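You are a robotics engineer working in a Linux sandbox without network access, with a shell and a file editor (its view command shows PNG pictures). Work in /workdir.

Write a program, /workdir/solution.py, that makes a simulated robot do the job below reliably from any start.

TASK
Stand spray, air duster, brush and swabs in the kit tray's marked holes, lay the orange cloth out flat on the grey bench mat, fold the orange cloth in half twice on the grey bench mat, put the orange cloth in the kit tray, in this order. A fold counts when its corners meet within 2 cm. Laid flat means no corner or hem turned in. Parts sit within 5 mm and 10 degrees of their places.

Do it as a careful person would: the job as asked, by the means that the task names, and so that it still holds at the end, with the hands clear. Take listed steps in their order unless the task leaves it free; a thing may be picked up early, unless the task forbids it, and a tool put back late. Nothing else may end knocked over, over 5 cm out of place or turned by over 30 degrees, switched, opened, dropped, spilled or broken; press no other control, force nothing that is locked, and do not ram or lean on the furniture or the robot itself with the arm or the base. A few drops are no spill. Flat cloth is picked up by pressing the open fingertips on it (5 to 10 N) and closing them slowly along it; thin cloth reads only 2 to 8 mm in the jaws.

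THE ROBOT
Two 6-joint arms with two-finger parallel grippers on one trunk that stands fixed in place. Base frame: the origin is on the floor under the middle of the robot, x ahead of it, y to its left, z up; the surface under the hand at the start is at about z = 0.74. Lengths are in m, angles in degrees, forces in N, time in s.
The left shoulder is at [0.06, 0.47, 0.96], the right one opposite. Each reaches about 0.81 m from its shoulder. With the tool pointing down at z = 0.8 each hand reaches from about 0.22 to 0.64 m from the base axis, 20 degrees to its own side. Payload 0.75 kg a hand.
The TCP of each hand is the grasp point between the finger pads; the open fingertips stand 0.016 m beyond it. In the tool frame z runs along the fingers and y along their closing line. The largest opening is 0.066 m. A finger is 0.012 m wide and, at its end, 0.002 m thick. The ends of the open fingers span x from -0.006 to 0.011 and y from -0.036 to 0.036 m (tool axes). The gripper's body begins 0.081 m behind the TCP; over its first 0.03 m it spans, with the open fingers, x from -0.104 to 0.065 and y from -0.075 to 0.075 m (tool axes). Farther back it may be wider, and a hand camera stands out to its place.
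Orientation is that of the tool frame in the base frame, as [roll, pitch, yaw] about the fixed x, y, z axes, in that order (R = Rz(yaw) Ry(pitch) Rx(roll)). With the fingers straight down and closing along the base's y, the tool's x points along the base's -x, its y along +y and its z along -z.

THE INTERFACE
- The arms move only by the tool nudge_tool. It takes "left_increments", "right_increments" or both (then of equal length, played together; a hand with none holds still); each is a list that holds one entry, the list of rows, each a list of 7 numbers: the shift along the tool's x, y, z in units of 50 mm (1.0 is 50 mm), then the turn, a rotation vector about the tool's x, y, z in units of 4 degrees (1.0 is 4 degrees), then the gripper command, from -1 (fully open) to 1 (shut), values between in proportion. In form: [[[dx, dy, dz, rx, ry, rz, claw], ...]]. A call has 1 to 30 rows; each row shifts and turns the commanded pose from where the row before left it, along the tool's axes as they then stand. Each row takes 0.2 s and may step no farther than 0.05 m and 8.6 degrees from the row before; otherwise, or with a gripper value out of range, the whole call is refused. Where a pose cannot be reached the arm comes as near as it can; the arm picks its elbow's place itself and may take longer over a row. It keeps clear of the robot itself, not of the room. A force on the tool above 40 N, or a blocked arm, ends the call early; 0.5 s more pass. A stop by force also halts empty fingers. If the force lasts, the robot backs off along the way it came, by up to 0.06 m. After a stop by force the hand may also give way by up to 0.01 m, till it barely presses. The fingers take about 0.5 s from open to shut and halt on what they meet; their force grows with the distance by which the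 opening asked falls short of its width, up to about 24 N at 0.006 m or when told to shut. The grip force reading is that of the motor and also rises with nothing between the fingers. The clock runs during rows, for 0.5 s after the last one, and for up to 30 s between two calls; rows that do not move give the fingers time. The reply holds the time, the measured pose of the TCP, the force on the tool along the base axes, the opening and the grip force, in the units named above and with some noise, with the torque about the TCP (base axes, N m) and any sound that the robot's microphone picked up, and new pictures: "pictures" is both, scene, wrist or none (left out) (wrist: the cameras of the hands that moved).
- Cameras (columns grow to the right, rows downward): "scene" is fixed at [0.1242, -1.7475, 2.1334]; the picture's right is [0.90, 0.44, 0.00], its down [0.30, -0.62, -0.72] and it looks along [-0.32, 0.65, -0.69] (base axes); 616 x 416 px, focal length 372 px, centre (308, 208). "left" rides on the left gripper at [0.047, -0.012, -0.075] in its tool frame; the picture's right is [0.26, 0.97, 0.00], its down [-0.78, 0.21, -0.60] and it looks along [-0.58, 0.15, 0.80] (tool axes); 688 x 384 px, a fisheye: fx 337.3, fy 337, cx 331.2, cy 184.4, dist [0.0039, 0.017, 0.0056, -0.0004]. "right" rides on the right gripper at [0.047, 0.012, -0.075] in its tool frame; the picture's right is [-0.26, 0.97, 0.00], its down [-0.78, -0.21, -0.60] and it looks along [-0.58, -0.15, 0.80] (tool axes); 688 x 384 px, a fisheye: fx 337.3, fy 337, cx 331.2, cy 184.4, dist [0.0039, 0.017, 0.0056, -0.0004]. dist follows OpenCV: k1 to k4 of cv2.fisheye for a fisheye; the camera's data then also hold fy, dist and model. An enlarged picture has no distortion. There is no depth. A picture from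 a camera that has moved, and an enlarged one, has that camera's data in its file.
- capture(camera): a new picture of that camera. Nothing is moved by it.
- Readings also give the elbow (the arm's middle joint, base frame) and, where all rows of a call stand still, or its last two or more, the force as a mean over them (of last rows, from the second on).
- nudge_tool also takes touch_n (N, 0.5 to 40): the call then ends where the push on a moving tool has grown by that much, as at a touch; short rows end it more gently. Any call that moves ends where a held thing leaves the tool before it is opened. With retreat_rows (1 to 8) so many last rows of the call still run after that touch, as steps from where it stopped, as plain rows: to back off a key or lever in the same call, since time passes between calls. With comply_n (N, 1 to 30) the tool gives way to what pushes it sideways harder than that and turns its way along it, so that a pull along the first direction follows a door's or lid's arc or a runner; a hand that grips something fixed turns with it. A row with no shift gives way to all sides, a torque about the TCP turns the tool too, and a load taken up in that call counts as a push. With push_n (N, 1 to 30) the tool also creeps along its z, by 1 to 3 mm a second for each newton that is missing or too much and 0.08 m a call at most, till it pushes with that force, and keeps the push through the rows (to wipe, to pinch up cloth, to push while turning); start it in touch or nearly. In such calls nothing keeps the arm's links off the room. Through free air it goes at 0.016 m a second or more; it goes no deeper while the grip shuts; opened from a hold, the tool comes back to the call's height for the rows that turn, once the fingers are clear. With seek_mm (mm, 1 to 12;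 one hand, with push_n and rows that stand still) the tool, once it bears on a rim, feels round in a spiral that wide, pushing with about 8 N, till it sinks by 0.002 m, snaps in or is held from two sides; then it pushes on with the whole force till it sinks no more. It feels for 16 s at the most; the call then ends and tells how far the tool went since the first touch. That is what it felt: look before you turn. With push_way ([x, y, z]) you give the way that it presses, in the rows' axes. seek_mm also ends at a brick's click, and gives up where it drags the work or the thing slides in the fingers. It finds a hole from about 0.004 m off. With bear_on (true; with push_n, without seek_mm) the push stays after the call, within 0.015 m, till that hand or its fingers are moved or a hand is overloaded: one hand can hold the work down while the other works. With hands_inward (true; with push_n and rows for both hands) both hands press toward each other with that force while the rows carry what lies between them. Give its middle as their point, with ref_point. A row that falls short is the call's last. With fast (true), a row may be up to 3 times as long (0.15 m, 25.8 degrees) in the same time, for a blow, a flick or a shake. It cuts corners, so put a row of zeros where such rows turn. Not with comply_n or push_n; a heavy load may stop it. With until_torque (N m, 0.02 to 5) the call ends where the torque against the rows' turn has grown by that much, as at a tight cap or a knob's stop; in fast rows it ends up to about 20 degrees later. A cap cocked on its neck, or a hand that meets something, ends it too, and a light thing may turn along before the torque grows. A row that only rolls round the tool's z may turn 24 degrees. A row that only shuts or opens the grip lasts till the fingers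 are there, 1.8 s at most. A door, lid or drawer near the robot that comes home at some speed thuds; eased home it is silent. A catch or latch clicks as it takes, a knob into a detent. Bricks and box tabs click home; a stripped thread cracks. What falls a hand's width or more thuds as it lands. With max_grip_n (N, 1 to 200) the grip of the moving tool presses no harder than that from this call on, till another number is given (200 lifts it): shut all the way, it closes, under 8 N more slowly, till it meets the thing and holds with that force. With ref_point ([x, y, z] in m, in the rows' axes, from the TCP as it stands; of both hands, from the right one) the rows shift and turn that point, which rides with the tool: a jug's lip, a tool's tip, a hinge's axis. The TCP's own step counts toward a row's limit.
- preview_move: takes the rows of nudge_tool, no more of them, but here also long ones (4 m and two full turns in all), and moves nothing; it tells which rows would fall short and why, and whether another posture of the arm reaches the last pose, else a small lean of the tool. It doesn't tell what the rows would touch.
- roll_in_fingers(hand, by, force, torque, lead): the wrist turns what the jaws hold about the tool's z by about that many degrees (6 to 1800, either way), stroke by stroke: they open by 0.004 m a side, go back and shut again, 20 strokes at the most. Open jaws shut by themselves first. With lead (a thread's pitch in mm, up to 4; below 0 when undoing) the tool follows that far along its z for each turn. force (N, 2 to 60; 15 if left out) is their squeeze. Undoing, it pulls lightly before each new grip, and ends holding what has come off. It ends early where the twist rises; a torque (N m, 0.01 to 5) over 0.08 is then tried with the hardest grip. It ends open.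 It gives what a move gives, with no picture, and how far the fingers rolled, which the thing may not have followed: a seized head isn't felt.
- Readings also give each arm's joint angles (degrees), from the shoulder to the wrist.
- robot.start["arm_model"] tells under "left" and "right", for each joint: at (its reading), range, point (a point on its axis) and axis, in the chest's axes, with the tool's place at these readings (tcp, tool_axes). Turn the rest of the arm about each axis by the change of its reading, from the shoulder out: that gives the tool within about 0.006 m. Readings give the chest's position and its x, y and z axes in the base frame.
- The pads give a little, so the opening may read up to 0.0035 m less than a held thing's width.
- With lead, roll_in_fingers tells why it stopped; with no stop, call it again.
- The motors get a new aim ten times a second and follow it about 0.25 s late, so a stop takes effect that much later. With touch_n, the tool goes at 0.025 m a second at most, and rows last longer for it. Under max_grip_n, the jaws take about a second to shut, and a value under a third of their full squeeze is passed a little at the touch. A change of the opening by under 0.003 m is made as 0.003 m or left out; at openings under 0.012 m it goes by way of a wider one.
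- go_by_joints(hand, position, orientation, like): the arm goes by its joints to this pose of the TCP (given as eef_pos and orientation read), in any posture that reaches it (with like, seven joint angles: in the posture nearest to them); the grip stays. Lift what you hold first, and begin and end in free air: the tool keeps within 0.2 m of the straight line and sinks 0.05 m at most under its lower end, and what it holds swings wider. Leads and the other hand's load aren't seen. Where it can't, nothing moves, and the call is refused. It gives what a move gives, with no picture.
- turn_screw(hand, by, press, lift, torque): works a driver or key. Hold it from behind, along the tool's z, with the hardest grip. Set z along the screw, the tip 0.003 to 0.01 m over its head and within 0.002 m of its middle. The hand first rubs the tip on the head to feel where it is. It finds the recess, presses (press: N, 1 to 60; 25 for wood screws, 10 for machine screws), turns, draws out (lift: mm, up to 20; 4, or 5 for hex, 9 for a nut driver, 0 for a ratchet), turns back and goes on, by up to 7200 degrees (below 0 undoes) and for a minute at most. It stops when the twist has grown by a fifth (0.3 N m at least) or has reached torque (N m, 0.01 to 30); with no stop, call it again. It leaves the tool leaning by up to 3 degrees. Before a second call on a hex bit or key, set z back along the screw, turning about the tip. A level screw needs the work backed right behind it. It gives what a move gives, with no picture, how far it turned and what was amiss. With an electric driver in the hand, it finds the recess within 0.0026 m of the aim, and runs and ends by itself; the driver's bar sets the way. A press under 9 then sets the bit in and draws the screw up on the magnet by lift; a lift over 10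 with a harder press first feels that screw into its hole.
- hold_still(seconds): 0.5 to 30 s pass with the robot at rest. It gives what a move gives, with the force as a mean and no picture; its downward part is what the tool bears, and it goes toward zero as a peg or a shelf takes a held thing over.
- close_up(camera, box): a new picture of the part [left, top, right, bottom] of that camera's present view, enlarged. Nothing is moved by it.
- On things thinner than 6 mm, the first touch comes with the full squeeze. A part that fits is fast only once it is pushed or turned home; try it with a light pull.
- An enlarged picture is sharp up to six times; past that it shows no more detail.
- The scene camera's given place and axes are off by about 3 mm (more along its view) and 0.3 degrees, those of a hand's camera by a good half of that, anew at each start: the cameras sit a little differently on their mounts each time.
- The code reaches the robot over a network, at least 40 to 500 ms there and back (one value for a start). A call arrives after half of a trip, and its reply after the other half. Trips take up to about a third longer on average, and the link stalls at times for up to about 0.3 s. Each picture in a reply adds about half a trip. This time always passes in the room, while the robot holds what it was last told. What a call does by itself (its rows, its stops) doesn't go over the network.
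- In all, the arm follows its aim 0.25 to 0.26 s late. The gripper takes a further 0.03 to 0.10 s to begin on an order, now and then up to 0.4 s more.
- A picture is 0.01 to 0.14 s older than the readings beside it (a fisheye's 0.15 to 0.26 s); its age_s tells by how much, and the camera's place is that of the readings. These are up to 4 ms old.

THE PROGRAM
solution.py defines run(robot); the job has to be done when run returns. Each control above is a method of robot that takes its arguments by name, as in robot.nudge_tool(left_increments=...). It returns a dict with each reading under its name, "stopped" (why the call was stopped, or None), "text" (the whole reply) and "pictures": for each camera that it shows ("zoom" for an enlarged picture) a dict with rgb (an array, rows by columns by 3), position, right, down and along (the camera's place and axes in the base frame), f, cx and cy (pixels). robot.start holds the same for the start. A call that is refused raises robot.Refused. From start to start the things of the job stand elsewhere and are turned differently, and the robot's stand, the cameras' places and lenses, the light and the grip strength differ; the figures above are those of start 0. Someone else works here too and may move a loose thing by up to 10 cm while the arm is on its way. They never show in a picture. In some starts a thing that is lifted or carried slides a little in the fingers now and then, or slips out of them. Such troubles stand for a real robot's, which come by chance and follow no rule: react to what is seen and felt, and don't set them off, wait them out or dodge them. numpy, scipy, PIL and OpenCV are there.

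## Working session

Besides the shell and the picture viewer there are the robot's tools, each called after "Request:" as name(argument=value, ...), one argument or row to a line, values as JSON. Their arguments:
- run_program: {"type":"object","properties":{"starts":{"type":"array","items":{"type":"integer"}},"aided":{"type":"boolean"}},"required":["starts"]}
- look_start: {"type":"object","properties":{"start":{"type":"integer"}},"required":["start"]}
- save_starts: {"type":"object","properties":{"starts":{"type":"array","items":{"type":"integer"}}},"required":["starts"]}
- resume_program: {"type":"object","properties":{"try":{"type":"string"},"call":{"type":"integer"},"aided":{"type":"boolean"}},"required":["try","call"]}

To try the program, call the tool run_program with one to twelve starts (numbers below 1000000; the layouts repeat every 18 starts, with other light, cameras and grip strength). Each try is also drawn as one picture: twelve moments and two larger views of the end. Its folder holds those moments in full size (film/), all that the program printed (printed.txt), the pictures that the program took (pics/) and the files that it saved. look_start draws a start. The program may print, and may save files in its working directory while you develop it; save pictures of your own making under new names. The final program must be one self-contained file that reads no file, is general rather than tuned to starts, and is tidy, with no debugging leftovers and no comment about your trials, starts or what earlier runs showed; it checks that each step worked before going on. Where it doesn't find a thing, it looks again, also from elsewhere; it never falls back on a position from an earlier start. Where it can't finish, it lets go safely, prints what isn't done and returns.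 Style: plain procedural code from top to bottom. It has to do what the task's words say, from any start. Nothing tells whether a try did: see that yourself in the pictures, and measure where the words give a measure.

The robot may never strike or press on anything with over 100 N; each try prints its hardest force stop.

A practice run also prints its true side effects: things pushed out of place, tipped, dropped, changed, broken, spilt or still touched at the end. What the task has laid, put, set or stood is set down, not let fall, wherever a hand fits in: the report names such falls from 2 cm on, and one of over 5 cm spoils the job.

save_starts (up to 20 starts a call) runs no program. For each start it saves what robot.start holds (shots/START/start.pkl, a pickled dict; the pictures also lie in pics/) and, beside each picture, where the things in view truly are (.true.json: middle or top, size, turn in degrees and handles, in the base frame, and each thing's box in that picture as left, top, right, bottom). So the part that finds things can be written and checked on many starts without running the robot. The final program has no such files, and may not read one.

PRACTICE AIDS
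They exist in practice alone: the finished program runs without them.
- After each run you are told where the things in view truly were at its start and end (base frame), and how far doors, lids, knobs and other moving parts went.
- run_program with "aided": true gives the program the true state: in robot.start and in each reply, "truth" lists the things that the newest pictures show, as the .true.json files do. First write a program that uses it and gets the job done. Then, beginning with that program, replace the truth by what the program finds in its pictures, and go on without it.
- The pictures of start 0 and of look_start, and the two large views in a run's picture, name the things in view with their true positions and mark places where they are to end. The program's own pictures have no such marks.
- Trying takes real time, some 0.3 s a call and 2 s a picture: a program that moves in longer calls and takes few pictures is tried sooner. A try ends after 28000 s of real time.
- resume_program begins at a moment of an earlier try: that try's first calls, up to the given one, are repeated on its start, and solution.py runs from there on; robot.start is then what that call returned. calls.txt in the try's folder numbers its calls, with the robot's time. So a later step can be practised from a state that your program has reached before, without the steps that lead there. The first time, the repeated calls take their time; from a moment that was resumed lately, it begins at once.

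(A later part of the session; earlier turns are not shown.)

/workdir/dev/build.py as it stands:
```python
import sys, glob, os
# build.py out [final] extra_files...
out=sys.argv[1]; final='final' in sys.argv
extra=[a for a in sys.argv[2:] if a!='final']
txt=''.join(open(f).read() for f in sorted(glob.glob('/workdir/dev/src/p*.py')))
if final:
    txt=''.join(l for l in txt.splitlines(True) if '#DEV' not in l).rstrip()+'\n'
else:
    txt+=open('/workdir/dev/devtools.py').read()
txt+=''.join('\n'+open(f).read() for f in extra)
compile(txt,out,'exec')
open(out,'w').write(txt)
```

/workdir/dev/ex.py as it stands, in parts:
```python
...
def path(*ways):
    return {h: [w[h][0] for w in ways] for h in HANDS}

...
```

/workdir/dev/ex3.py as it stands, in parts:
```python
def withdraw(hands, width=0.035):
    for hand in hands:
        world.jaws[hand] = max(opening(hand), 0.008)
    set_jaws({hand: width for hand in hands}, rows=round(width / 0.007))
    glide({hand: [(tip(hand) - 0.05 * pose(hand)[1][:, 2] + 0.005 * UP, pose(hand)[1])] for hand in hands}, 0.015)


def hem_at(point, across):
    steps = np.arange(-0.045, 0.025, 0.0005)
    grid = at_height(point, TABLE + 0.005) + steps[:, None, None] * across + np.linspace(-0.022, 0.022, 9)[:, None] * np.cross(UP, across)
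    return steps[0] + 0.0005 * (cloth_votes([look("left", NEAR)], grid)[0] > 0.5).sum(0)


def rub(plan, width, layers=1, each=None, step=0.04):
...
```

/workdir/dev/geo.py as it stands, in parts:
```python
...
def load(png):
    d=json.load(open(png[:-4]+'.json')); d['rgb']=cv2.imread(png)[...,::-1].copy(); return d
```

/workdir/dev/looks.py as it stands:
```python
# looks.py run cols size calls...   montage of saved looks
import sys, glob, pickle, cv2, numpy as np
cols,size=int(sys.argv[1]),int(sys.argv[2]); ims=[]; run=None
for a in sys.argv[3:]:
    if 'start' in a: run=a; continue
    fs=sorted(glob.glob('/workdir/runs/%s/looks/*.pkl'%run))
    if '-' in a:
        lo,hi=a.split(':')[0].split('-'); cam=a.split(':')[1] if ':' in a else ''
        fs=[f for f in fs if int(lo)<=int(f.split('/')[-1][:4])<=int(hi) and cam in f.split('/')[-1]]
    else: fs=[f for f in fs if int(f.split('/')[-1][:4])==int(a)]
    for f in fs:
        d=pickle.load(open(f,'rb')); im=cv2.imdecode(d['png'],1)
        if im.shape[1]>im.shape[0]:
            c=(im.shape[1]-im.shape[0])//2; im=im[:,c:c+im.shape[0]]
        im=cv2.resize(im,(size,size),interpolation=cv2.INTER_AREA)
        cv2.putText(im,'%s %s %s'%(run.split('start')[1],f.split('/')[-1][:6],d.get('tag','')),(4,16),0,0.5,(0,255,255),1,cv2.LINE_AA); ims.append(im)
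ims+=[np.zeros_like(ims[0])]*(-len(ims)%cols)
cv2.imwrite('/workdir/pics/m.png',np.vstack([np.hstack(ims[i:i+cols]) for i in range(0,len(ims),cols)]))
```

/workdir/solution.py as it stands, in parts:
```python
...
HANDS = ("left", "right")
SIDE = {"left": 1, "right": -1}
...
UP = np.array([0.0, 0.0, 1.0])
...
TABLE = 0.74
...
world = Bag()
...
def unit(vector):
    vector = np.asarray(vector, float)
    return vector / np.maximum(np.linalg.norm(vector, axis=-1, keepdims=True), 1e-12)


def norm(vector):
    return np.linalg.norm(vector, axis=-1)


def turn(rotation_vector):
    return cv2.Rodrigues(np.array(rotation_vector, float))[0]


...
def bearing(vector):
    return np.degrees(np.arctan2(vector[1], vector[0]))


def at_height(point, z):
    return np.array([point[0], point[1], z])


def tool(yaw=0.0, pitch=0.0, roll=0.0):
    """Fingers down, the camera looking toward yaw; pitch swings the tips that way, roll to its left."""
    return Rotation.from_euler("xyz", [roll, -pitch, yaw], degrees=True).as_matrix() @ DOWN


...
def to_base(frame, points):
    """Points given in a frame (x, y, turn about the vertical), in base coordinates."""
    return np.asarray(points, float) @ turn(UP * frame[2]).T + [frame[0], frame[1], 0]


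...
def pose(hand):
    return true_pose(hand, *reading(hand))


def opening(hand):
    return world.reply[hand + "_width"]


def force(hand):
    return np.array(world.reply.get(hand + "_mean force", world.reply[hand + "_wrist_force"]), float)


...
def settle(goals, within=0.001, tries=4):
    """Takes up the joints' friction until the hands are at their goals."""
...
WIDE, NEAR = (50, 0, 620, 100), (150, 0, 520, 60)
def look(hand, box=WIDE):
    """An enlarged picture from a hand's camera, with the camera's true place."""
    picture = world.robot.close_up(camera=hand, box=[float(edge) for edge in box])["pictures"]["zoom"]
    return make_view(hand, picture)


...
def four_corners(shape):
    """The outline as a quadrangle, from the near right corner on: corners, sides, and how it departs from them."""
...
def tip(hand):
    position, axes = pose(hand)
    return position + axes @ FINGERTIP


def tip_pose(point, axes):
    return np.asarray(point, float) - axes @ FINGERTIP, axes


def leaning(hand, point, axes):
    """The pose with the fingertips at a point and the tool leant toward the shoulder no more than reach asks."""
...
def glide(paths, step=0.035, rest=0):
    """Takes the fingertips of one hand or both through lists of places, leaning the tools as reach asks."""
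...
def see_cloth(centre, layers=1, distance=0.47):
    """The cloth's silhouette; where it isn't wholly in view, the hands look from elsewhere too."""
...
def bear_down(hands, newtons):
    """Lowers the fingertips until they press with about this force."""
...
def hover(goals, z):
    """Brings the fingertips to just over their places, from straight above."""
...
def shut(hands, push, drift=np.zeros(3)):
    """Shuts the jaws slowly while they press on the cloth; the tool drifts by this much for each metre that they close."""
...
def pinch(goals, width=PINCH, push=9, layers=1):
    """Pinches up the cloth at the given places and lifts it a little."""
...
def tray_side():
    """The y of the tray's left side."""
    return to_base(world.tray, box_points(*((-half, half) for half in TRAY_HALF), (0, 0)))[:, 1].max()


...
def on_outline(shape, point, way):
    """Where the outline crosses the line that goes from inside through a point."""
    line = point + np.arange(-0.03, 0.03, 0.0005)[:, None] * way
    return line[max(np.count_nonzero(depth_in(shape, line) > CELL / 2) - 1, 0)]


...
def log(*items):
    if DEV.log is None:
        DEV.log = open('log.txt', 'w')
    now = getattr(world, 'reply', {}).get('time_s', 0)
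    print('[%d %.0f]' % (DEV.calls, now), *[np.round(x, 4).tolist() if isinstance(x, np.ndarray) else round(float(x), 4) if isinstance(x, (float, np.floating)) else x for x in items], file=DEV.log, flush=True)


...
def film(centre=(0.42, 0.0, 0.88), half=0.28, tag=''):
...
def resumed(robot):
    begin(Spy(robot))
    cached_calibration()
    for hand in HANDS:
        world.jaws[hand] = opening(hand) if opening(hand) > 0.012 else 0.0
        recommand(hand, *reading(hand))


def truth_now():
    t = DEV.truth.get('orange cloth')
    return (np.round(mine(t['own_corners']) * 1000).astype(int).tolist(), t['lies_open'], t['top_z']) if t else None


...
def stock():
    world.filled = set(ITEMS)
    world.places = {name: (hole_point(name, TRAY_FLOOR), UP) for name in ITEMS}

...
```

```bash
cd /workdir; grep -n "^NEAR\|^WIDE\|^CAMERA\|^STOCK_LOOKS" dev/src/*.py; cat > dev/e28.py <<'EOF'
def carry2(frame, way, holds, step=0.03, rest=0):
    glide({hand: [(to_base(frame, (x, SIDE[hand] * half, z)),
                   turn(UP * frame[2]) @ turn((0, -np.radians(pitch[hand == 'right']), 0)) @ holds[hand])
                  for x, z, half, *pitch in way] for hand in HANDS}, step, rest)
    log("carried", [opening(hand) for hand in HANDS], truth_now())


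def fold2(shape):
    corners = four_corners(shape).corners
    along = unit(corners[1:3].sum(0) - corners[::3].sum(0))
    across = np.cross(UP, along)
    closed = on_outline(shape, corners[:2].mean(0), -across)
    opened = on_outline(shape, corners[2:].mean(0), across)
    log('before', truth_now())
    ends = {'left': on_outline(shape, corners[1] - 0.022 * along + 0.005 * across, -across), 'right': on_outline(shape, corners[0] + 0.022 * along + 0.005 * across, -across)}
    rub({'left': (ends['left'] + 0.03 * across, ends['left'] + 0.012 * across, tool(bearing(along) - 90, 15))}, 0.014, 2, None, 0.01)
    glide({'left': [(tip('left') + 0.05 * UP, pose('left')[1])]}, 0.02)
    log('stroked', truth_now())
    holds = {'left': tool(-90, 10), 'right': tool(-90, -20)}
    axes = {hand: turn(UP * np.radians(bearing(along))) @ holds[hand] for hand in HANDS}
    world.jaws['left'] = 0.044
    hover({'left': (opened + 0.03 * across, axes['left'])}, TABLE + 0.004)
    bear_down(['left'], 4)
    z0 = tip('left')[2]
    log('touch', z0, force('left'))
    glide({"left": [(opened + 0.035 * across + 0.07 * UP, axes['left'])]}, 0.02, rest=2)
    log('hem', hem_at(opened, across) * 1000)
    rub({'right': (closed + 0.026 * across, closed + 0.006 * across, axes['right'])}, 0.05, 2, lambda: log('hem', hem_at(opened, across) * 1000), 0.015)
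    bare = opened + across * hem_at(opened, across).mean()
    for out, up in ((0.035, 0.05), (0.035, 0.035), (0.028, 0.018), (0.016, 0.010), (0.003, 0.008), (-0.011, 0.008)):
        settle({'left': tip_pose(at_height(bare + out * across, z0 + up), axes['left'])}, tries=1)
        log('slid', (tip('left') - at_height(bare, z0)) * 1000, force('left'))
    bear_down(['left'], 9)
    log('down', (tip('left') - at_height(bare, z0)) * 1000, force('left'), (tip('right') - closed) * 1000, truth_now())
    look('left', WIDE)
    shut(['left'], 9)
    log('left', opening('left'), truth_now())
    pinch({'right': (closed + 0.004 * across, axes['right'])}, 0.047, layers=2)
    log('shut', opening('left'), opening('right'), truth_now())
    look('left', WIDE)
    points = {hand: tip(hand) for hand in HANDS}
    here = (*(points["left"] + points["right"])[:2] / 2, np.radians(bearing(along)))
    half = norm((points["left"] - points["right"])[:2]) / 2 + 0.004
    log('half', half)
    carry2(here, [(0, 0.84, half, 0, 0), (0, 0.93, half, 0, 0)], holds, 0.025)
    there = (0.48, max(0.04, tray_side() + 0.2), 0.0)
    carry2(there, [(0.085, 0.92, half, 15, 15)], holds, rest=3)
    look('left', WIDE)
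    film((0.55, there[1], 0.85), 0.15, tag="hang2")
    carry2(there, [(0.05, 0.885, half, 20, 15), (-0.055, 0.795, half, 40, 15), (-0.10, 0.772, half, 52, 15)], holds, 0.025)
    look('left', WIDE)
    withdraw(HANDS)
    log('laid', truth_now())
    return see_cloth((0.44, there[1]), 3, 0.34)


def run(robot):
    resumed(robot)
    stock()
    shape = fold2(see_cloth((0.42, 0.06), 2))
EOF
python3 dev/build.py solution.py dev/ex3.py dev/e28.py
```

```text
dev/src/p30_look.py:6:WIDE, NEAR = (50, 0, 620, 100), (150, 0, 520, 60)
dev/src/p50_items.py:4:CAMERA = np.array([0.047, 0.0, -0.075])
dev/src/p50_items.py:8:STOCK_LOOKS = [(0.34, 0.16, 1.05, 0, 5, 0), (0.40, 0.32, 1.02, -55, 8, 0)]
```

Request:
resume_program(
  try="033_start4",
  call=305,
  aided=true,
)

```text
start 4: the program crashed; ended at 437 s after 9 calls; force stops 0; side effects: none; picture: runs/054_start4/film.png
truly, at the start (base frame, m): screen spray bottle middle [0.259, 0.098, 0.795], turned 136.0 degrees; air duster can middle [0.602, 0.207, 0.802], turned -110.0 degrees; keyboard brush middle [0.29, 0.163, 0.788], turned -58.0 degrees; swab tube middle [0.378, 0.142, 0.783], turned -144.0 degrees; orange cloth middle [0.449, -0.031, 0.759], its own corners [[0.348, 0.009, 0.767], [0.433, -0.053, 0.743], [0.527, -0.183, 0.748], [0.535, 0.1, 0.745]], 38% lying open; grey bench mat top [0.484, -0.048, 0.74], turned -90.0 degrees; kit tray top [0.315, -0.29, 0.744], turned -90.0 degrees; kit tray middle [0.355, -0.29, 0.757], turned -90.0 degrees
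truly, at the end (base frame, m): screen spray bottle middle [0.473, -0.211, 0.799], turned 98.0 degrees; air duster can middle [0.471, -0.267, 0.806], turned -105.0 degrees; keyboard brush middle [0.471, -0.323, 0.792], turned -67.0 degrees; swab tube middle [0.471, -0.371, 0.787], turned -132.0 degrees; orange cloth middle [0.401, 0.063, 0.746], its own corners [[0.243, 0.136, 0.756], [0.244, 0.132, 0.748], [0.562, 0.121, 0.744], [0.56, 0.139, 0.743]], 51% lying open; grey bench mat top [0.484, -0.048, 0.74], turned -90.0 degrees; kit tray top [0.315, -0.29, 0.744], turned -90.0 degrees; kit tray middle [0.355, -0.29, 0.757], turned -90.0 degrees
Traceback (most recent call last):
  File "solution.py", line 2333, in run
    shape = fold2(see_cloth((0.42, 0.06), 2))
  File "solution.py", line 2289, in fold2
    rub({'left': (ends['left'] + 0.03 * across, ends['left'] + 0.012 * across, tool(bearing(along) - 90, 15))}, 0.014, 2, None, 0.01)
    ~~~^^^^^^^^^^^^^^^^^^^^^^^^^^^^^^^^^^^^^^^^^^^^^^^^^^^^^^^^^^^^^^^^^^^^^^^^^^^^^^^^^^^^^^^^^^^^^^^^^^^^^^^^^^^^^^^^^^^^^^^^^^^^^^
  File "solution.py", line 2259, in rub
    hover({hand: (start, axes) for hand, (start, _, axes) in plan.items()}, TABLE + 0.003 * (layers + 1))
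    ~~~~~^^^^^^^^^^^^^^^^^^^^^^^^^^^^^^^^^^^^^^^^^^^^^^^^^^^^^^^^^^^^^^^^^^^^^^^^^^^^^^^^^^^^^^^^^^^^^^^^
  File "solution.py", line 1672, in hover
    raise Missed("the way down to the cloth is blocked")
<run_path>.Missed: the way down to the cloth is blocked
```

```bash
cd /workdir; ls -d runs/054*; cat runs/054*/log.txt | cut -c1-330; ls runs/054*/looks
```

```text
runs/054_start4
[5 429] SEEN cover 0.51 mid [405, 60] sides [315, 152, 314, 153] diag [347, 351] bends [85, 88, 69, 80] dent 2 bulge 7 turn 0 
[5 429]   TRUE 0.51 top 0.759 sides [4, 318, 18, 317] diag [319, 316] [[246, 134, 756], [247, 130, 748], [565, 118, 744], [563, 136, 743]] 
[5 429] before ([[246, 134, 756], [247, 130, 748], [565, 118, 744], [563, 136, 743]], 0.51, 0.759)
[7 435] TEXT left hand out of reach, approached as far as the arm can: row 3 (row 3: joint 2 at its end (1 is at the shoulder); short by 0.011 m and 3.0 degrees)
0004_left.pkl
0005_right.pkl
```

```bash
cd /workdir; python3 - <<'EOF'
s=open('dev/e28.py').read()
s=s.replace("tool(bearing(along) - 90, 15))}","leaning('left', ends['left'] + 0.002 * across, tool(-45, 10))[1])}")
open('dev/e28.py','w').write(s)
EOF
python3 dev/build.py solution.py dev/ex3.py dev/e28.py
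```

```text
(no output)
```

Request:
resume_program(
  try="033_start4",
  call=305,
  aided=true,
)

```text
start 4: the program ran to its end; ended at 509 s after 61 calls; force stops 0; side effects: none; picture: runs/055_start4/film.png
truly, at the start (base frame, m): screen spray bottle middle [0.259, 0.098, 0.795], turned 136.0 degrees; air duster can middle [0.602, 0.207, 0.802], turned -110.0 degrees; keyboard brush middle [0.29, 0.163, 0.788], turned -58.0 degrees; swab tube middle [0.378, 0.142, 0.783], turned -144.0 degrees; orange cloth middle [0.449, -0.031, 0.759], its own corners [[0.348, 0.009, 0.767], [0.433, -0.053, 0.743], [0.527, -0.183, 0.748], [0.535, 0.1, 0.745]], 38% lying open; grey bench mat top [0.484, -0.048, 0.74], turned -90.0 degrees; kit tray top [0.315, -0.29, 0.744], turned -90.0 degrees; kit tray middle [0.355, -0.29, 0.757], turned -90.0 degrees
truly, at the end (base frame, m): screen spray bottle middle [0.473, -0.211, 0.799], turned 98.0 degrees; air duster can middle [0.471, -0.267, 0.806], turned -105.0 degrees; keyboard brush middle [0.471, -0.323, 0.792], turned -67.0 degrees; swab tube middle [0.471, -0.371, 0.787], turned -132.0 degrees; orange cloth middle [0.444, 0.036, 0.752], its own corners [[0.496, 0.098, 0.743], [0.506, 0.114, 0.743], [0.539, 0.117, 0.743], [0.538, 0.101, 0.749]], 30% lying open; grey bench mat top [0.484, -0.048, 0.74], turned -90.0 degrees; kit tray top [0.315, -0.29, 0.744], turned -90.0 degrees; kit tray middle [0.355, -0.29, 0.757], turned -90.0 degrees
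```

```bash
cd /workdir; ls -d runs/055*; cat runs/055*/log.txt | cut -c1-260; ls runs/055*/looks
```

```text
runs/055_start4
[5 429] SEEN cover 0.51 mid [405, 60] sides [316, 151, 314, 153] diag [347, 351] bends [85, 85, 69, 82] dent 1 bulge 7 turn 0 
[5 429]   TRUE 0.51 top 0.759 sides [4, 318, 18, 317] diag [319, 316] [[246, 134, 756], [247, 130, 748], [565, 118, 744], [563, 136, 743]] 
[5 429] before ([[246, 134, 756], [247, 130, 748], [565, 118, 744], [563, 136, 743]], 0.51, 0.759)
[8 435] rub [([-0.2, -19.8], 747.5, 11.4)] ([[246, 134, 756], [247, 130, 748], [565, 118, 743], [563, 136, 743]], 0.51, 0.756)
[9 436] rub [([-3.9, -15.0], 748.0, 8.6)] ([[249, 135, 755], [249, 130, 748], [565, 119, 743], [567, 133, 745]], 0.51, 0.755)
[10 437] rub [([-5.8, -10.4], 747.9, 7.0)] ([[253, 135, 755], [253, 130, 748], [566, 117, 743], [571, 128, 746]], 0.51, 0.755)
[11 438] rub [([-7.0, -4.4], 748.0, 6.4)] ([[257, 136, 755], [256, 131, 748], [570, 111, 743], [575, 122, 746]], 0.5, 0.755)
[12 438] rub [([-6.8, -2.0], 748.1, 6.1)] ([[259, 136, 755], [257, 131, 748], [571, 110, 743], [576, 119, 746]], 0.5, 0.755)
[13 440] stroked ([[258, 136, 755], [257, 131, 748], [571, 110, 743], [576, 119, 746]], 0.5, 0.759)
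[16 446] touch 0.7417 [-3.4, 1.3, 5.8]
[18 447] hem [-7.0, -6.5, -6.5, -6.5, -6.0, -5.5, -5.5, -5.0, -5.0]
[21 454] rub [([2.1, -18.7], 744.8, 7.8)] ([[258, 136, 755], [257, 131, 748], [571, 110, 743], [576, 119, 746]], 0.5, 0.759)
[22 454] hem [-7.0, -6.5, -6.5, -6.5, -6.0, -5.5, -5.5, -5.0, -4.5]
[23 456] rub [([3.3, -15.4], 745.1, 5.0)] ([[258, 136, 755], [257, 131, 748], [571, 110, 743], [576, 119, 746]], 0.5, 0.759)
[24 456] hem [-7.5, -7.0, -6.5, -6.5, -6.5, -6.0, -5.5, -5.0, -5.0]
[25 457] rub [([4.8, -3.8], 745.1, 4.1)] ([[261, 134, 756], [257, 130, 750], [571, 110, 743], [575, 121, 746]], 0.51, 0.758)
[26 457] hem [-9.0, -9.0, -8.5, -8.5, -8.0, -8.0, -7.5, -7.5, -7.0]
[27 458] rub [([5.0, -1.5], 744.9, 4.7)] ([[262, 133, 755], [258, 130, 750], [571, 110, 743], [574, 121, 746]], 0.5, 0.758)
[28 458] hem [-10.0, -10.0, -10.0, -10.0, -9.5, -9.5, -9.5, -9.0, -9.0]
[30 459] slid [0.2521, 35.823, 55.9272] [-1.8, 1.8, 0.4]
[31 460] slid [1.0718, 34.4357, 36.4598] [-1.8, 1.7, 0.7]
[32 461] slid [-1.5216, 29.024, 17.679] [-1.7, 2.5, 0.1]
[33 462] slid [0.7528, 14.3946, 10.0674] [-2.3, 2.9, 1.1]
[34 463] slid [0.3844, 4.0769, 7.5657] [-2.8, 3.0, 1.2]
[35 464] slid [-0.5851, -11.2505, 8.0916] [-2.5, 2.8, 0.5]
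[38 466] down [0.2512, -11.7512, 2.5963] [-5.1, 4.8, 9.5] [-4.7318, 6.3251, 5.0587] ([[263, 132, 755], [258, 129, 750], [571, 110, 743], [571, 122, 746]], 0.5, 0.763)
[40 473] left 0.0055 ([[280, 138, 755], [281, 135, 748], [566, 114, 743], [567, 125, 746]], 0.49, 0.768)
[46 479] down [('right', array([-0.6794, -0.0806,  4.2869]), np.float64(8.3))]
[48 488] pinched [0.0041]
[48 488] shut 0.0055 0.0041 ([[279, 128, 756], [280, 130, 750], [566, 114, 743], [564, 123, 747]], 0.48, 0.771)
[49 488] half 0.0699
[50 491] carried [0.005, 0.0041] ([[359, 113, 790], [361, 120, 788], [388, 123, 748], [397, 121, 757]], 0.12, 0.926)
[51 493] carried [0.005, 0.0041] ([[538, 104, 784], [539, 112, 783], [585, 114, 749], [595, 106, 756]], 0.13, 0.928)
[53 493] hang2 cloth [[0.538, 0.104, 0.784], [0.539, 0.112, 0.783], [0.576, 0.114, 0.748], [0.586, 0.107, 0.755]] 0.12 0.928
[54 498] carried [0.0048, 0.0043] ([[498, 95, 743], [509, 111, 743], [542, 114, 743], [541, 98, 749]], 0.29, 0.783)
[57 502] laid ([[499, 95, 743], [509, 111, 743], [542, 114, 743], [541, 98, 749]], 0.3, 0.774)
[60 509] SEEN cover 0.28 mid [454, 34] sides [168, 157, 164, 153] diag [225, 229] bends [67, 88, 64, 53] dent 2 bulge 8 turn -0 
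[60 509]   TRUE 0.3 top 0.774 sides [19, 33, 16, 42] diag [47, 35] [[499, 95, 743], [509, 111, 743], [542, 114, 743], [541, 98, 749]] SPREAD 47
0004_left.pkl
0005_right.pkl
0018_left.pkl
0022_left.pkl
0024_left.pkl
0026_left.pkl
0028_left.pkl
0029_left.pkl
0039_left.pkl
0049_left.pkl
0052_left.pkl
0053_scene.pkl
0055_left.pkl
0059_left.pkl
0060_right.pkl
```

```bash
cd /workdir; for r in 051 052 053; do echo $r; grep -E "\] (down|left|shut|carried|laid)" runs/$r*/log.txt | cut -c1-230; done; python3 - <<'EOF'
import sys; sys.path.insert(0,'dev')
import pickle,glob,numpy as np
for c in (39,49):
    d=pickle.load(open(glob.glob('runs/055*/looks/%04d_left.pkl'%c)[0],'rb'))
    print(c,d['reply']['left_eef_pos'],d['reply']['left_orientation'],d['reply']['left_wrist_force'],d['reply']['left_moment'])
EOF
python3 dev/looks.py 4 420 055 29-29 39-39 49-49 55-55
```

```text
051
[40 462] down [-0.0813, -10.3822, 2.0418] [-6.1, 5.6, 7.4] [-7.1272, 10.8897, 4.8799] ([[249, 136, 755], [249, 130, 748], [563, 119, 743], [554, 134, 744]], 0.5, 0.762)
[47 469] shut 0.0036 0.0043 ([[265, 136, 754], [267, 134, 748], [551, 124, 743], [547, 131, 746]], 0.46, 0.772)
[50 472] carried [0.0036, 0.0041] ([[369, 127, 783], [374, 120, 777], [429, 108, 777], [443, 124, 794]], 0.16, 0.937)
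[51 474] carried [0.0036, 0.0041] ([[495, 108, 785], [501, 103, 779], [543, 87, 778], [551, 101, 793]], 0.13, 0.939)
[54 478] carried [0.0036, 0.0043] ([[457, 113, 743], [474, 108, 743], [484, 100, 747], [479, 111, 754]], 0.25, 0.787)
052
[26 452] down [-2.1039, -6.1698, 4.6775] [-3.8, 3.7, 7.9] ([[254, 116, 754], [251, 125, 754], [563, 120, 743], [546, 136, 746]], 0.5, 0.763)
[29 460] left 0.0026 ([[255, 115, 754], [252, 125, 754], [562, 120, 743], [532, 140, 744]], 0.5, 0.764)
[35 468] down [('right', array([ 0.6433, -0.5047,  4.518 ]), np.float64(7.9))]
[38 473] shut 0.0026 0.0077 ([[257, 96, 752], [253, 110, 756], [560, 116, 743], [533, 131, 746]], 0.48, 0.776)
[40 476] carried [0.0024, 0.0077] ([[371, 92, 766], [354, 50, 747], [442, 52, 743], [402, 127, 789]], 0.12, 0.934)
[41 478] carried [0.0024, 0.0074] ([[513, 79, 770], [493, 10, 747], [504, 12, 743], [551, 110, 790]], 0.11, 0.942)
[44 482] carried [0.0024, 0.0074] ([[500, 83, 743], [492, 14, 743], [504, 12, 742], [488, 113, 743]], 0.31, 0.781)
[47 491] laid ([[500, 83, 743], [492, 14, 743], [504, 12, 742], [488, 113, 743]], 0.32, 0.778)
053
[35 459] down [0.6763, -11.3238, 2.3226] [-5.4, 6.1, 10.8] [-5.8332, 6.1097, 4.951] ([[252, 134, 755], [250, 130, 749], [562, 119, 743], [550, 134, 745]], 0.5, 0.76)
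[37 461] left 0.0041 ([[263, 138, 755], [268, 134, 748], [551, 124, 744], [536, 137, 745]], 0.49, 0.77)
[42 466] down [('right', array([-0.1647,  0.1897,  4.4892]), np.float64(7.2))]
[44 475] shut 0.0041 0.0079 ([[263, 127, 755], [267, 128, 749], [552, 122, 743], [538, 132, 747]], 0.46, 0.772)
[47 478] carried [0.0041, 0.0079] ([[371, 128, 775], [374, 123, 769], [409, 123, 765], [411, 135, 789]], 0.11, 0.929)
[48 480] carried [0.0041, 0.0077] ([[519, 113, 773], [524, 109, 768], [551, 112, 766], [554, 125, 790]], 0.1, 0.929)
[51 484] carried [0.0041, 0.0079] ([[478, 117, 743], [487, 110, 743], [499, 111, 750], [489, 120, 756]], 0.26, 0.782)
[54 488] laid ([[478, 117, 743], [486, 110, 743], [498, 111, 750], [489, 120, 756]], 0.27, 0.777)
39 [0.4002, 0.1135, 0.7577] [176.9, 8.6, 87.1] [-5.1, 4.8, 9.5] [0.15, 0.13, 0.03]
49 [0.401, 0.1102, 0.7575] [176.8, 8.9, 87.2] [-3.3, 3.3, 9.6] [0.07, 0.06, -0.03]Traceback (most recent call last):
  File "/workdir/dev/looks.py", line 17, in <module>
    ims+=[np.zeros_like(ims[0])]*(-len(ims)%cols)
                        ~~~^^^
IndexError: list index out of range
```

View /workdir/pics/m.png

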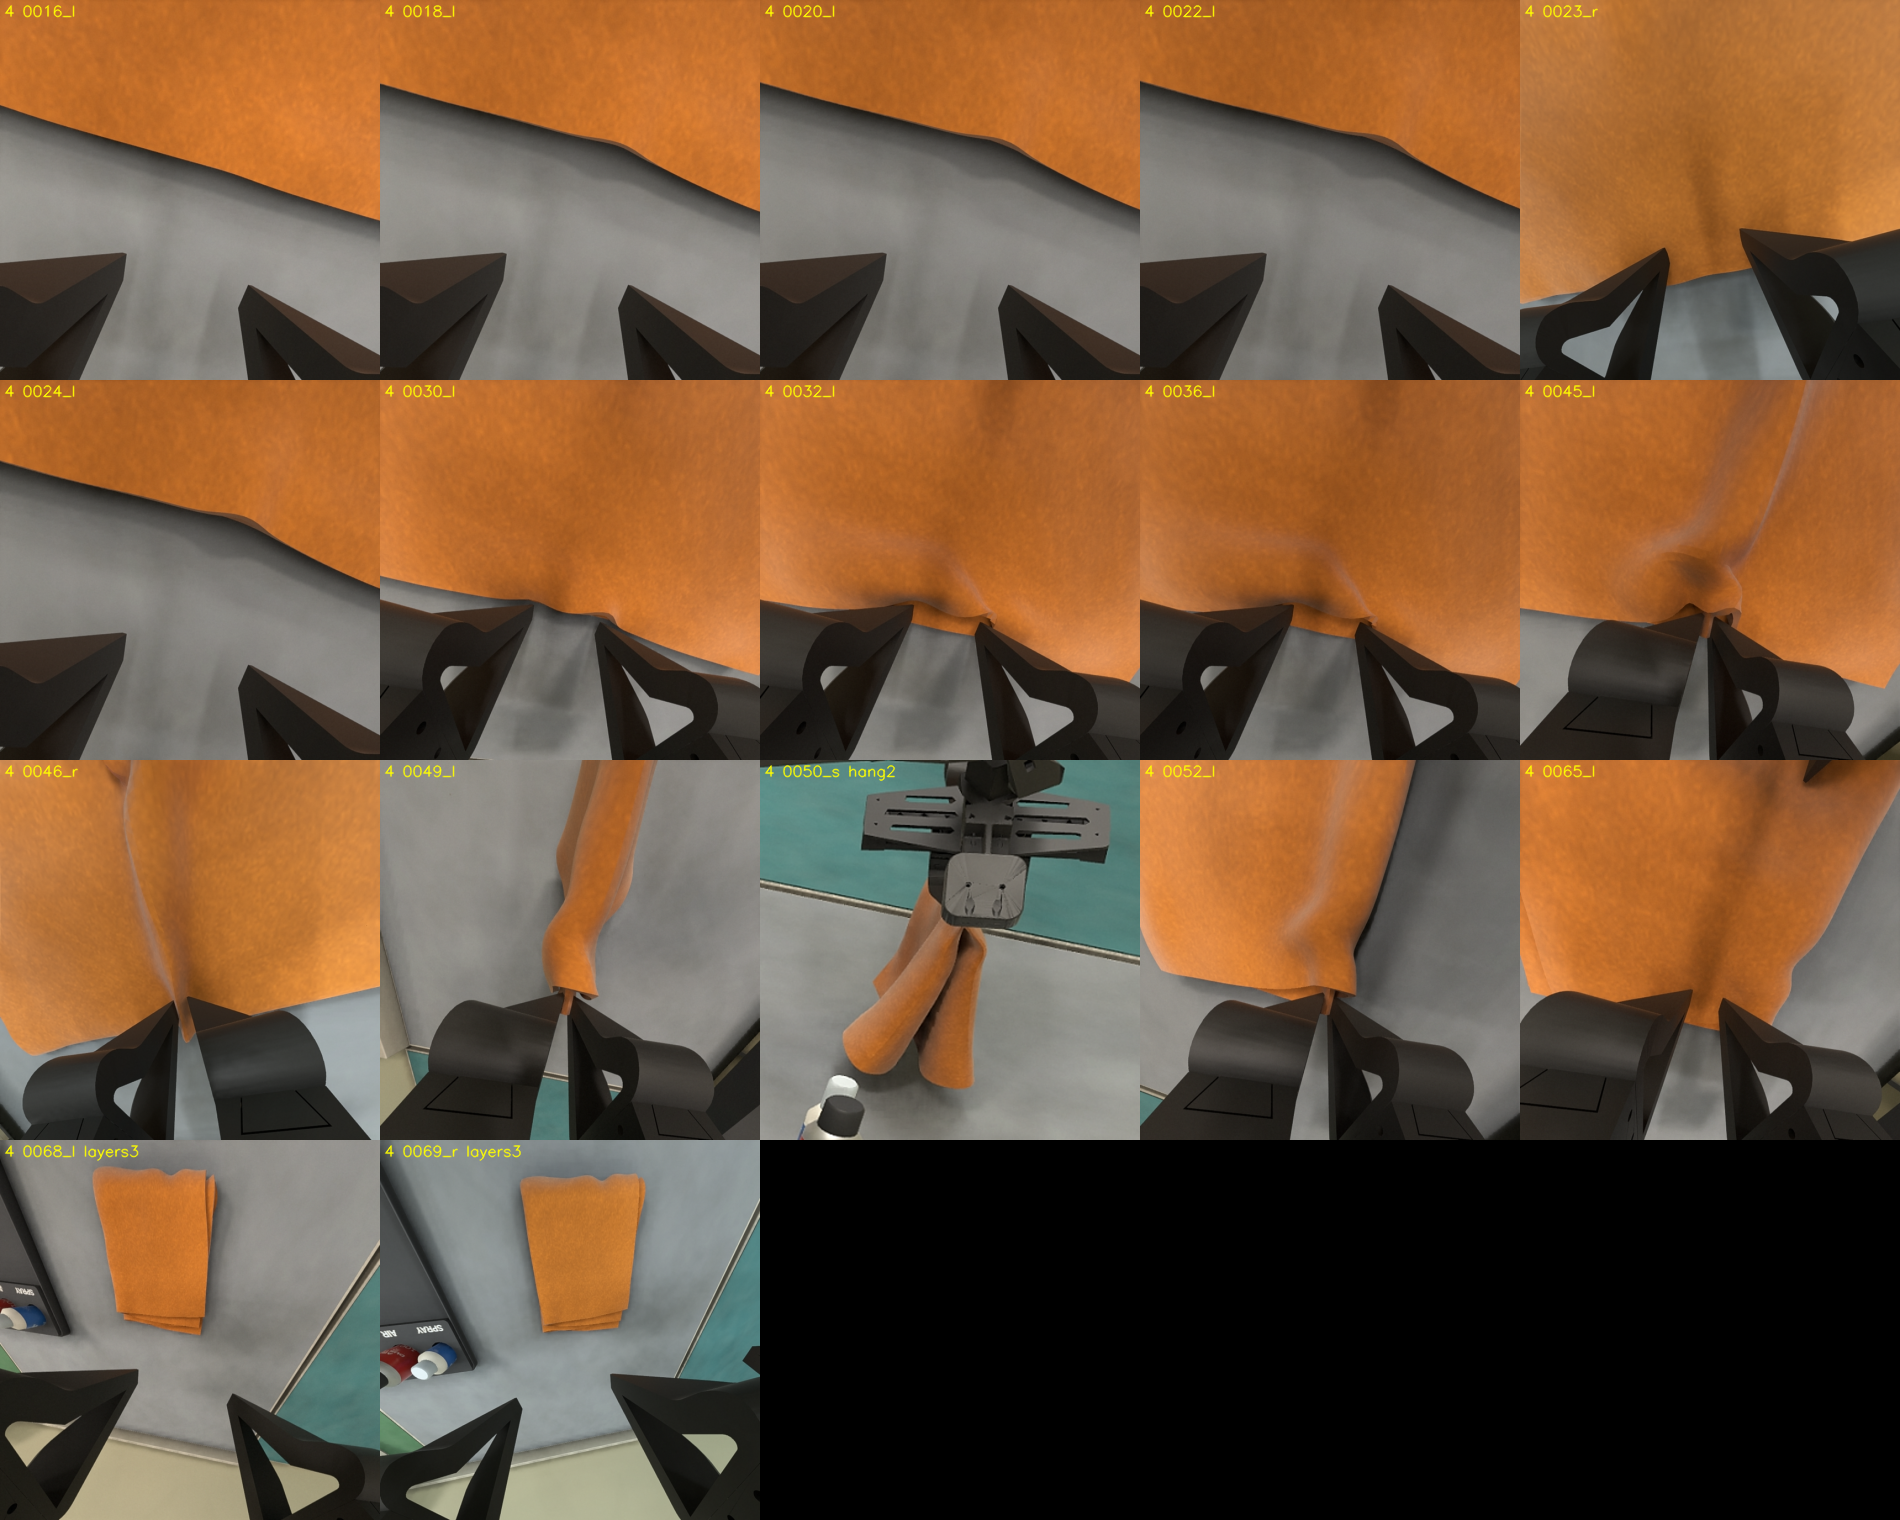

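```bash
cd /workdir; python3 dev/looks.py 4 400 055 28-30 39-61
```

```text
Traceback (most recent call last):
  File "/workdir/dev/looks.py", line 17, in <module>
    ims+=[np.zeros_like(ims[0])]*(-len(ims)%cols)
                        ~~~^^^
IndexError: list index out of range
```

View /workdir/pics/m.png

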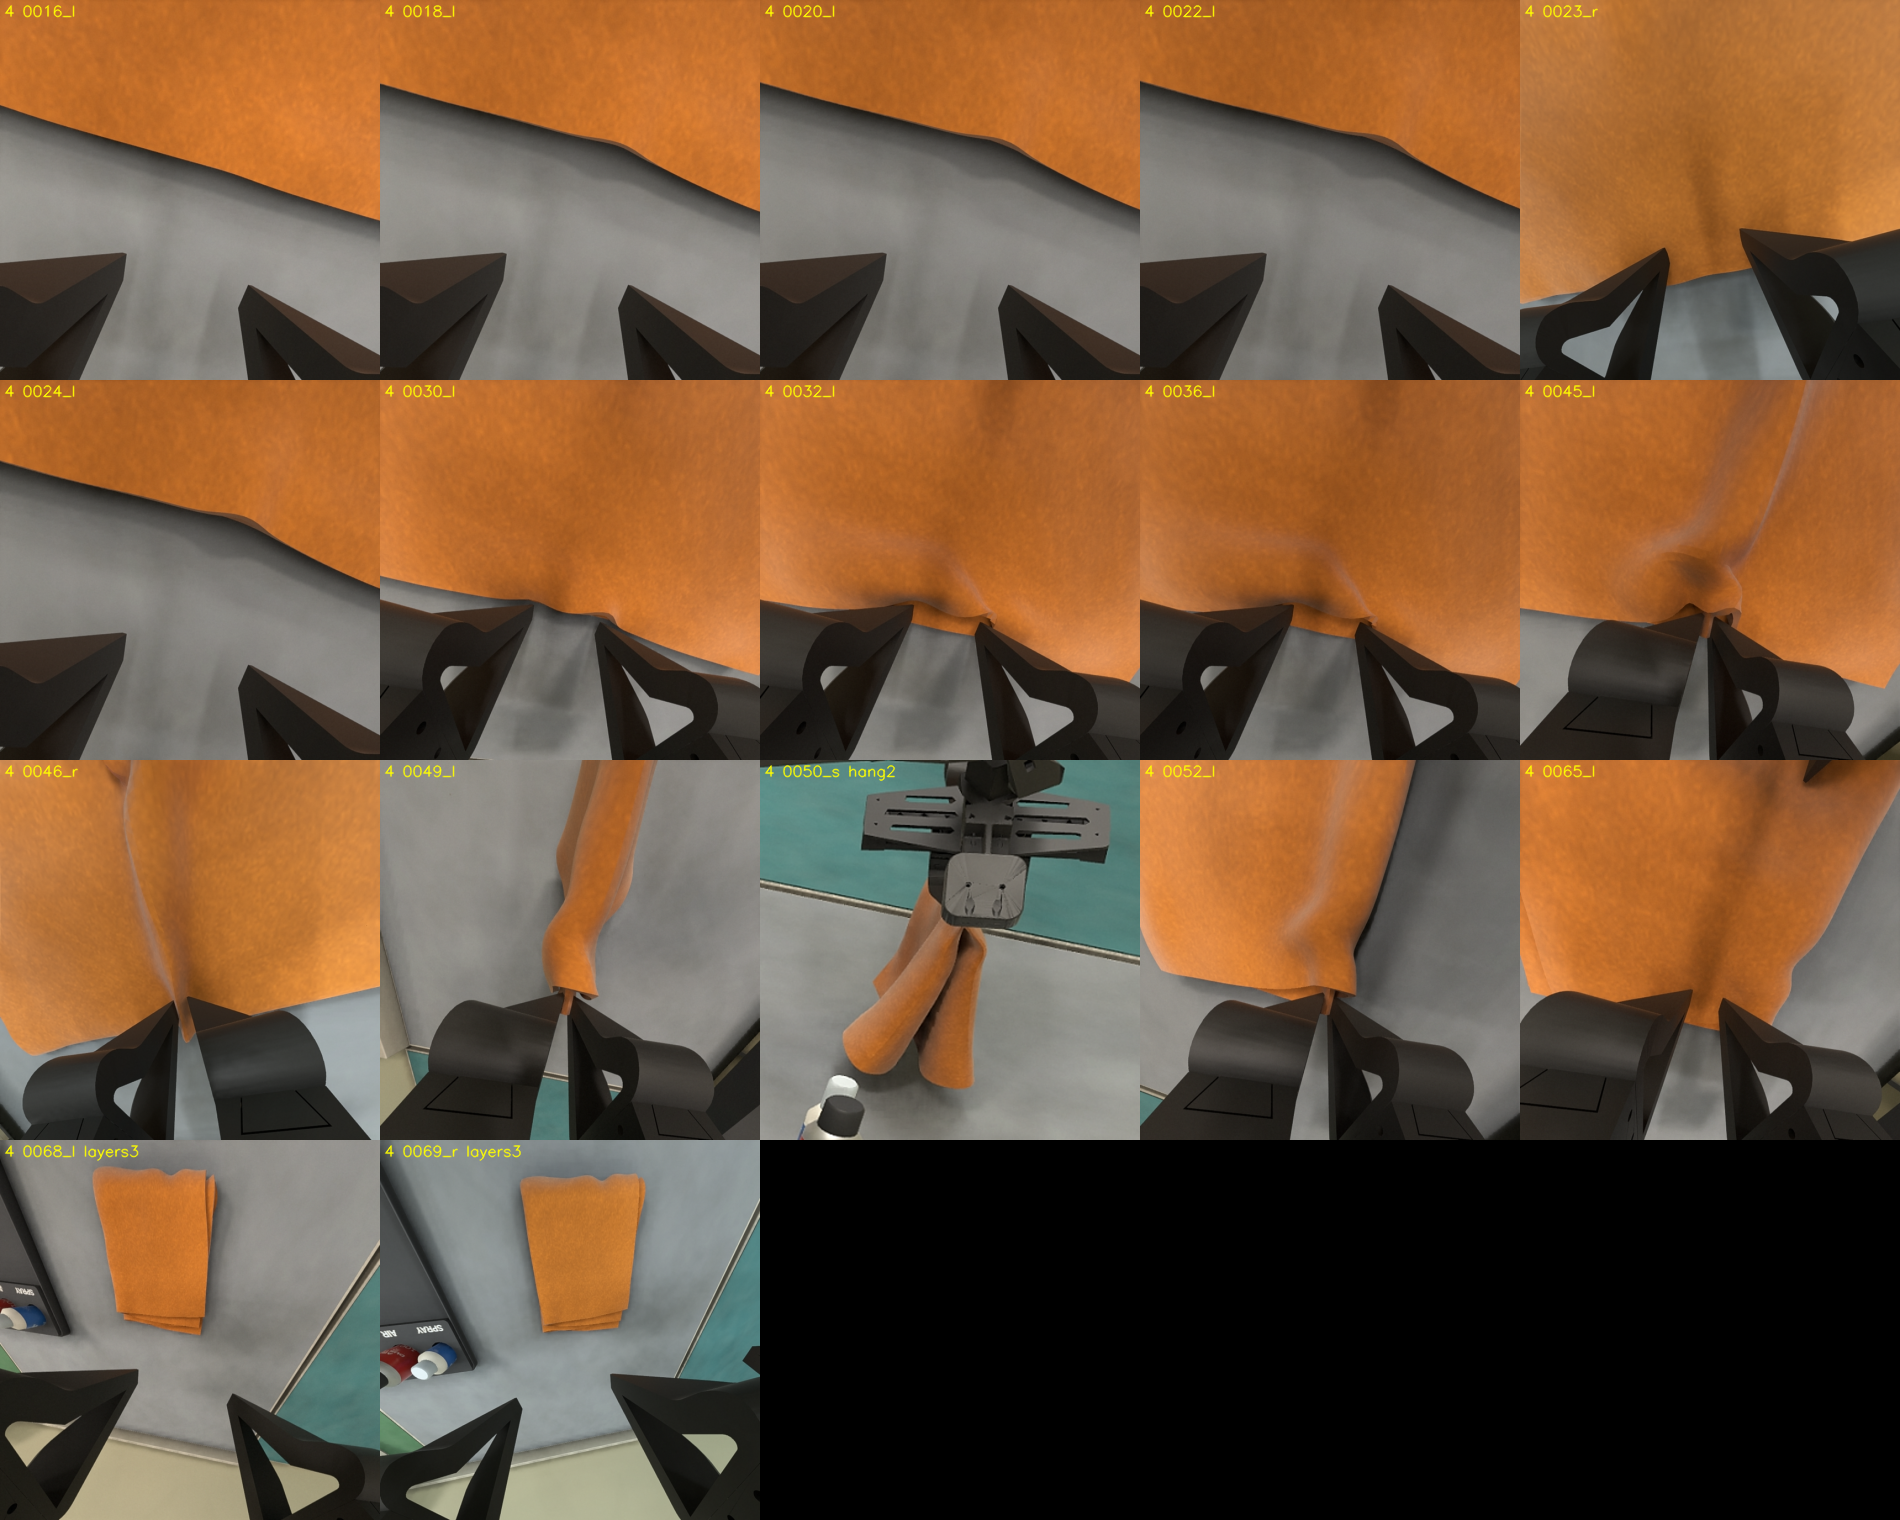

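```bash
cd /workdir; cat dev/looks.py; rm pics/m.png; python3 dev/looks.py 4 400 055_start4 28-30 39-61; ls pics/m.png
```

```text
# looks.py run cols size calls...   montage of saved looks
import sys, glob, pickle, cv2, numpy as np
cols,size=int(sys.argv[1]),int(sys.argv[2]); ims=[]; run=None
for a in sys.argv[3:]:
    if 'start' in a: run=a; continue
    fs=sorted(glob.glob('/workdir/runs/%s/looks/*.pkl'%run))
    if '-' in a:
        lo,hi=a.split(':')[0].split('-'); cam=a.split(':')[1] if ':' in a else ''
        fs=[f for f in fs if int(lo)<=int(f.split('/')[-1][:4])<=int(hi) and cam in f.split('/')[-1]]
    else: fs=[f for f in fs if int(f.split('/')[-1][:4])==int(a)]
    for f in fs:
        d=pickle.load(open(f,'rb')); im=cv2.imdecode(d['png'],1)
        if im.shape[1]>im.shape[0]:
            c=(im.shape[1]-im.shape[0])//2; im=im[:,c:c+im.shape[0]]
        im=cv2.resize(im,(size,size),interpolation=cv2.INTER_AREA)
        cv2.putText(im,'%s %s %s'%(run.split('start')[1],f.split('/')[-1][:6],d.get('tag','')),(4,16),0,0.5,(0,255,255),1,cv2.LINE_AA); ims.append(im)
ims+=[np.zeros_like(ims[0])]*(-len(ims)%cols)
cv2.imwrite('/workdir/pics/m.png',np.vstack([np.hstack(ims[i:i+cols]) for i in range(0,len(ims),cols)]))
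pics/m.png
```

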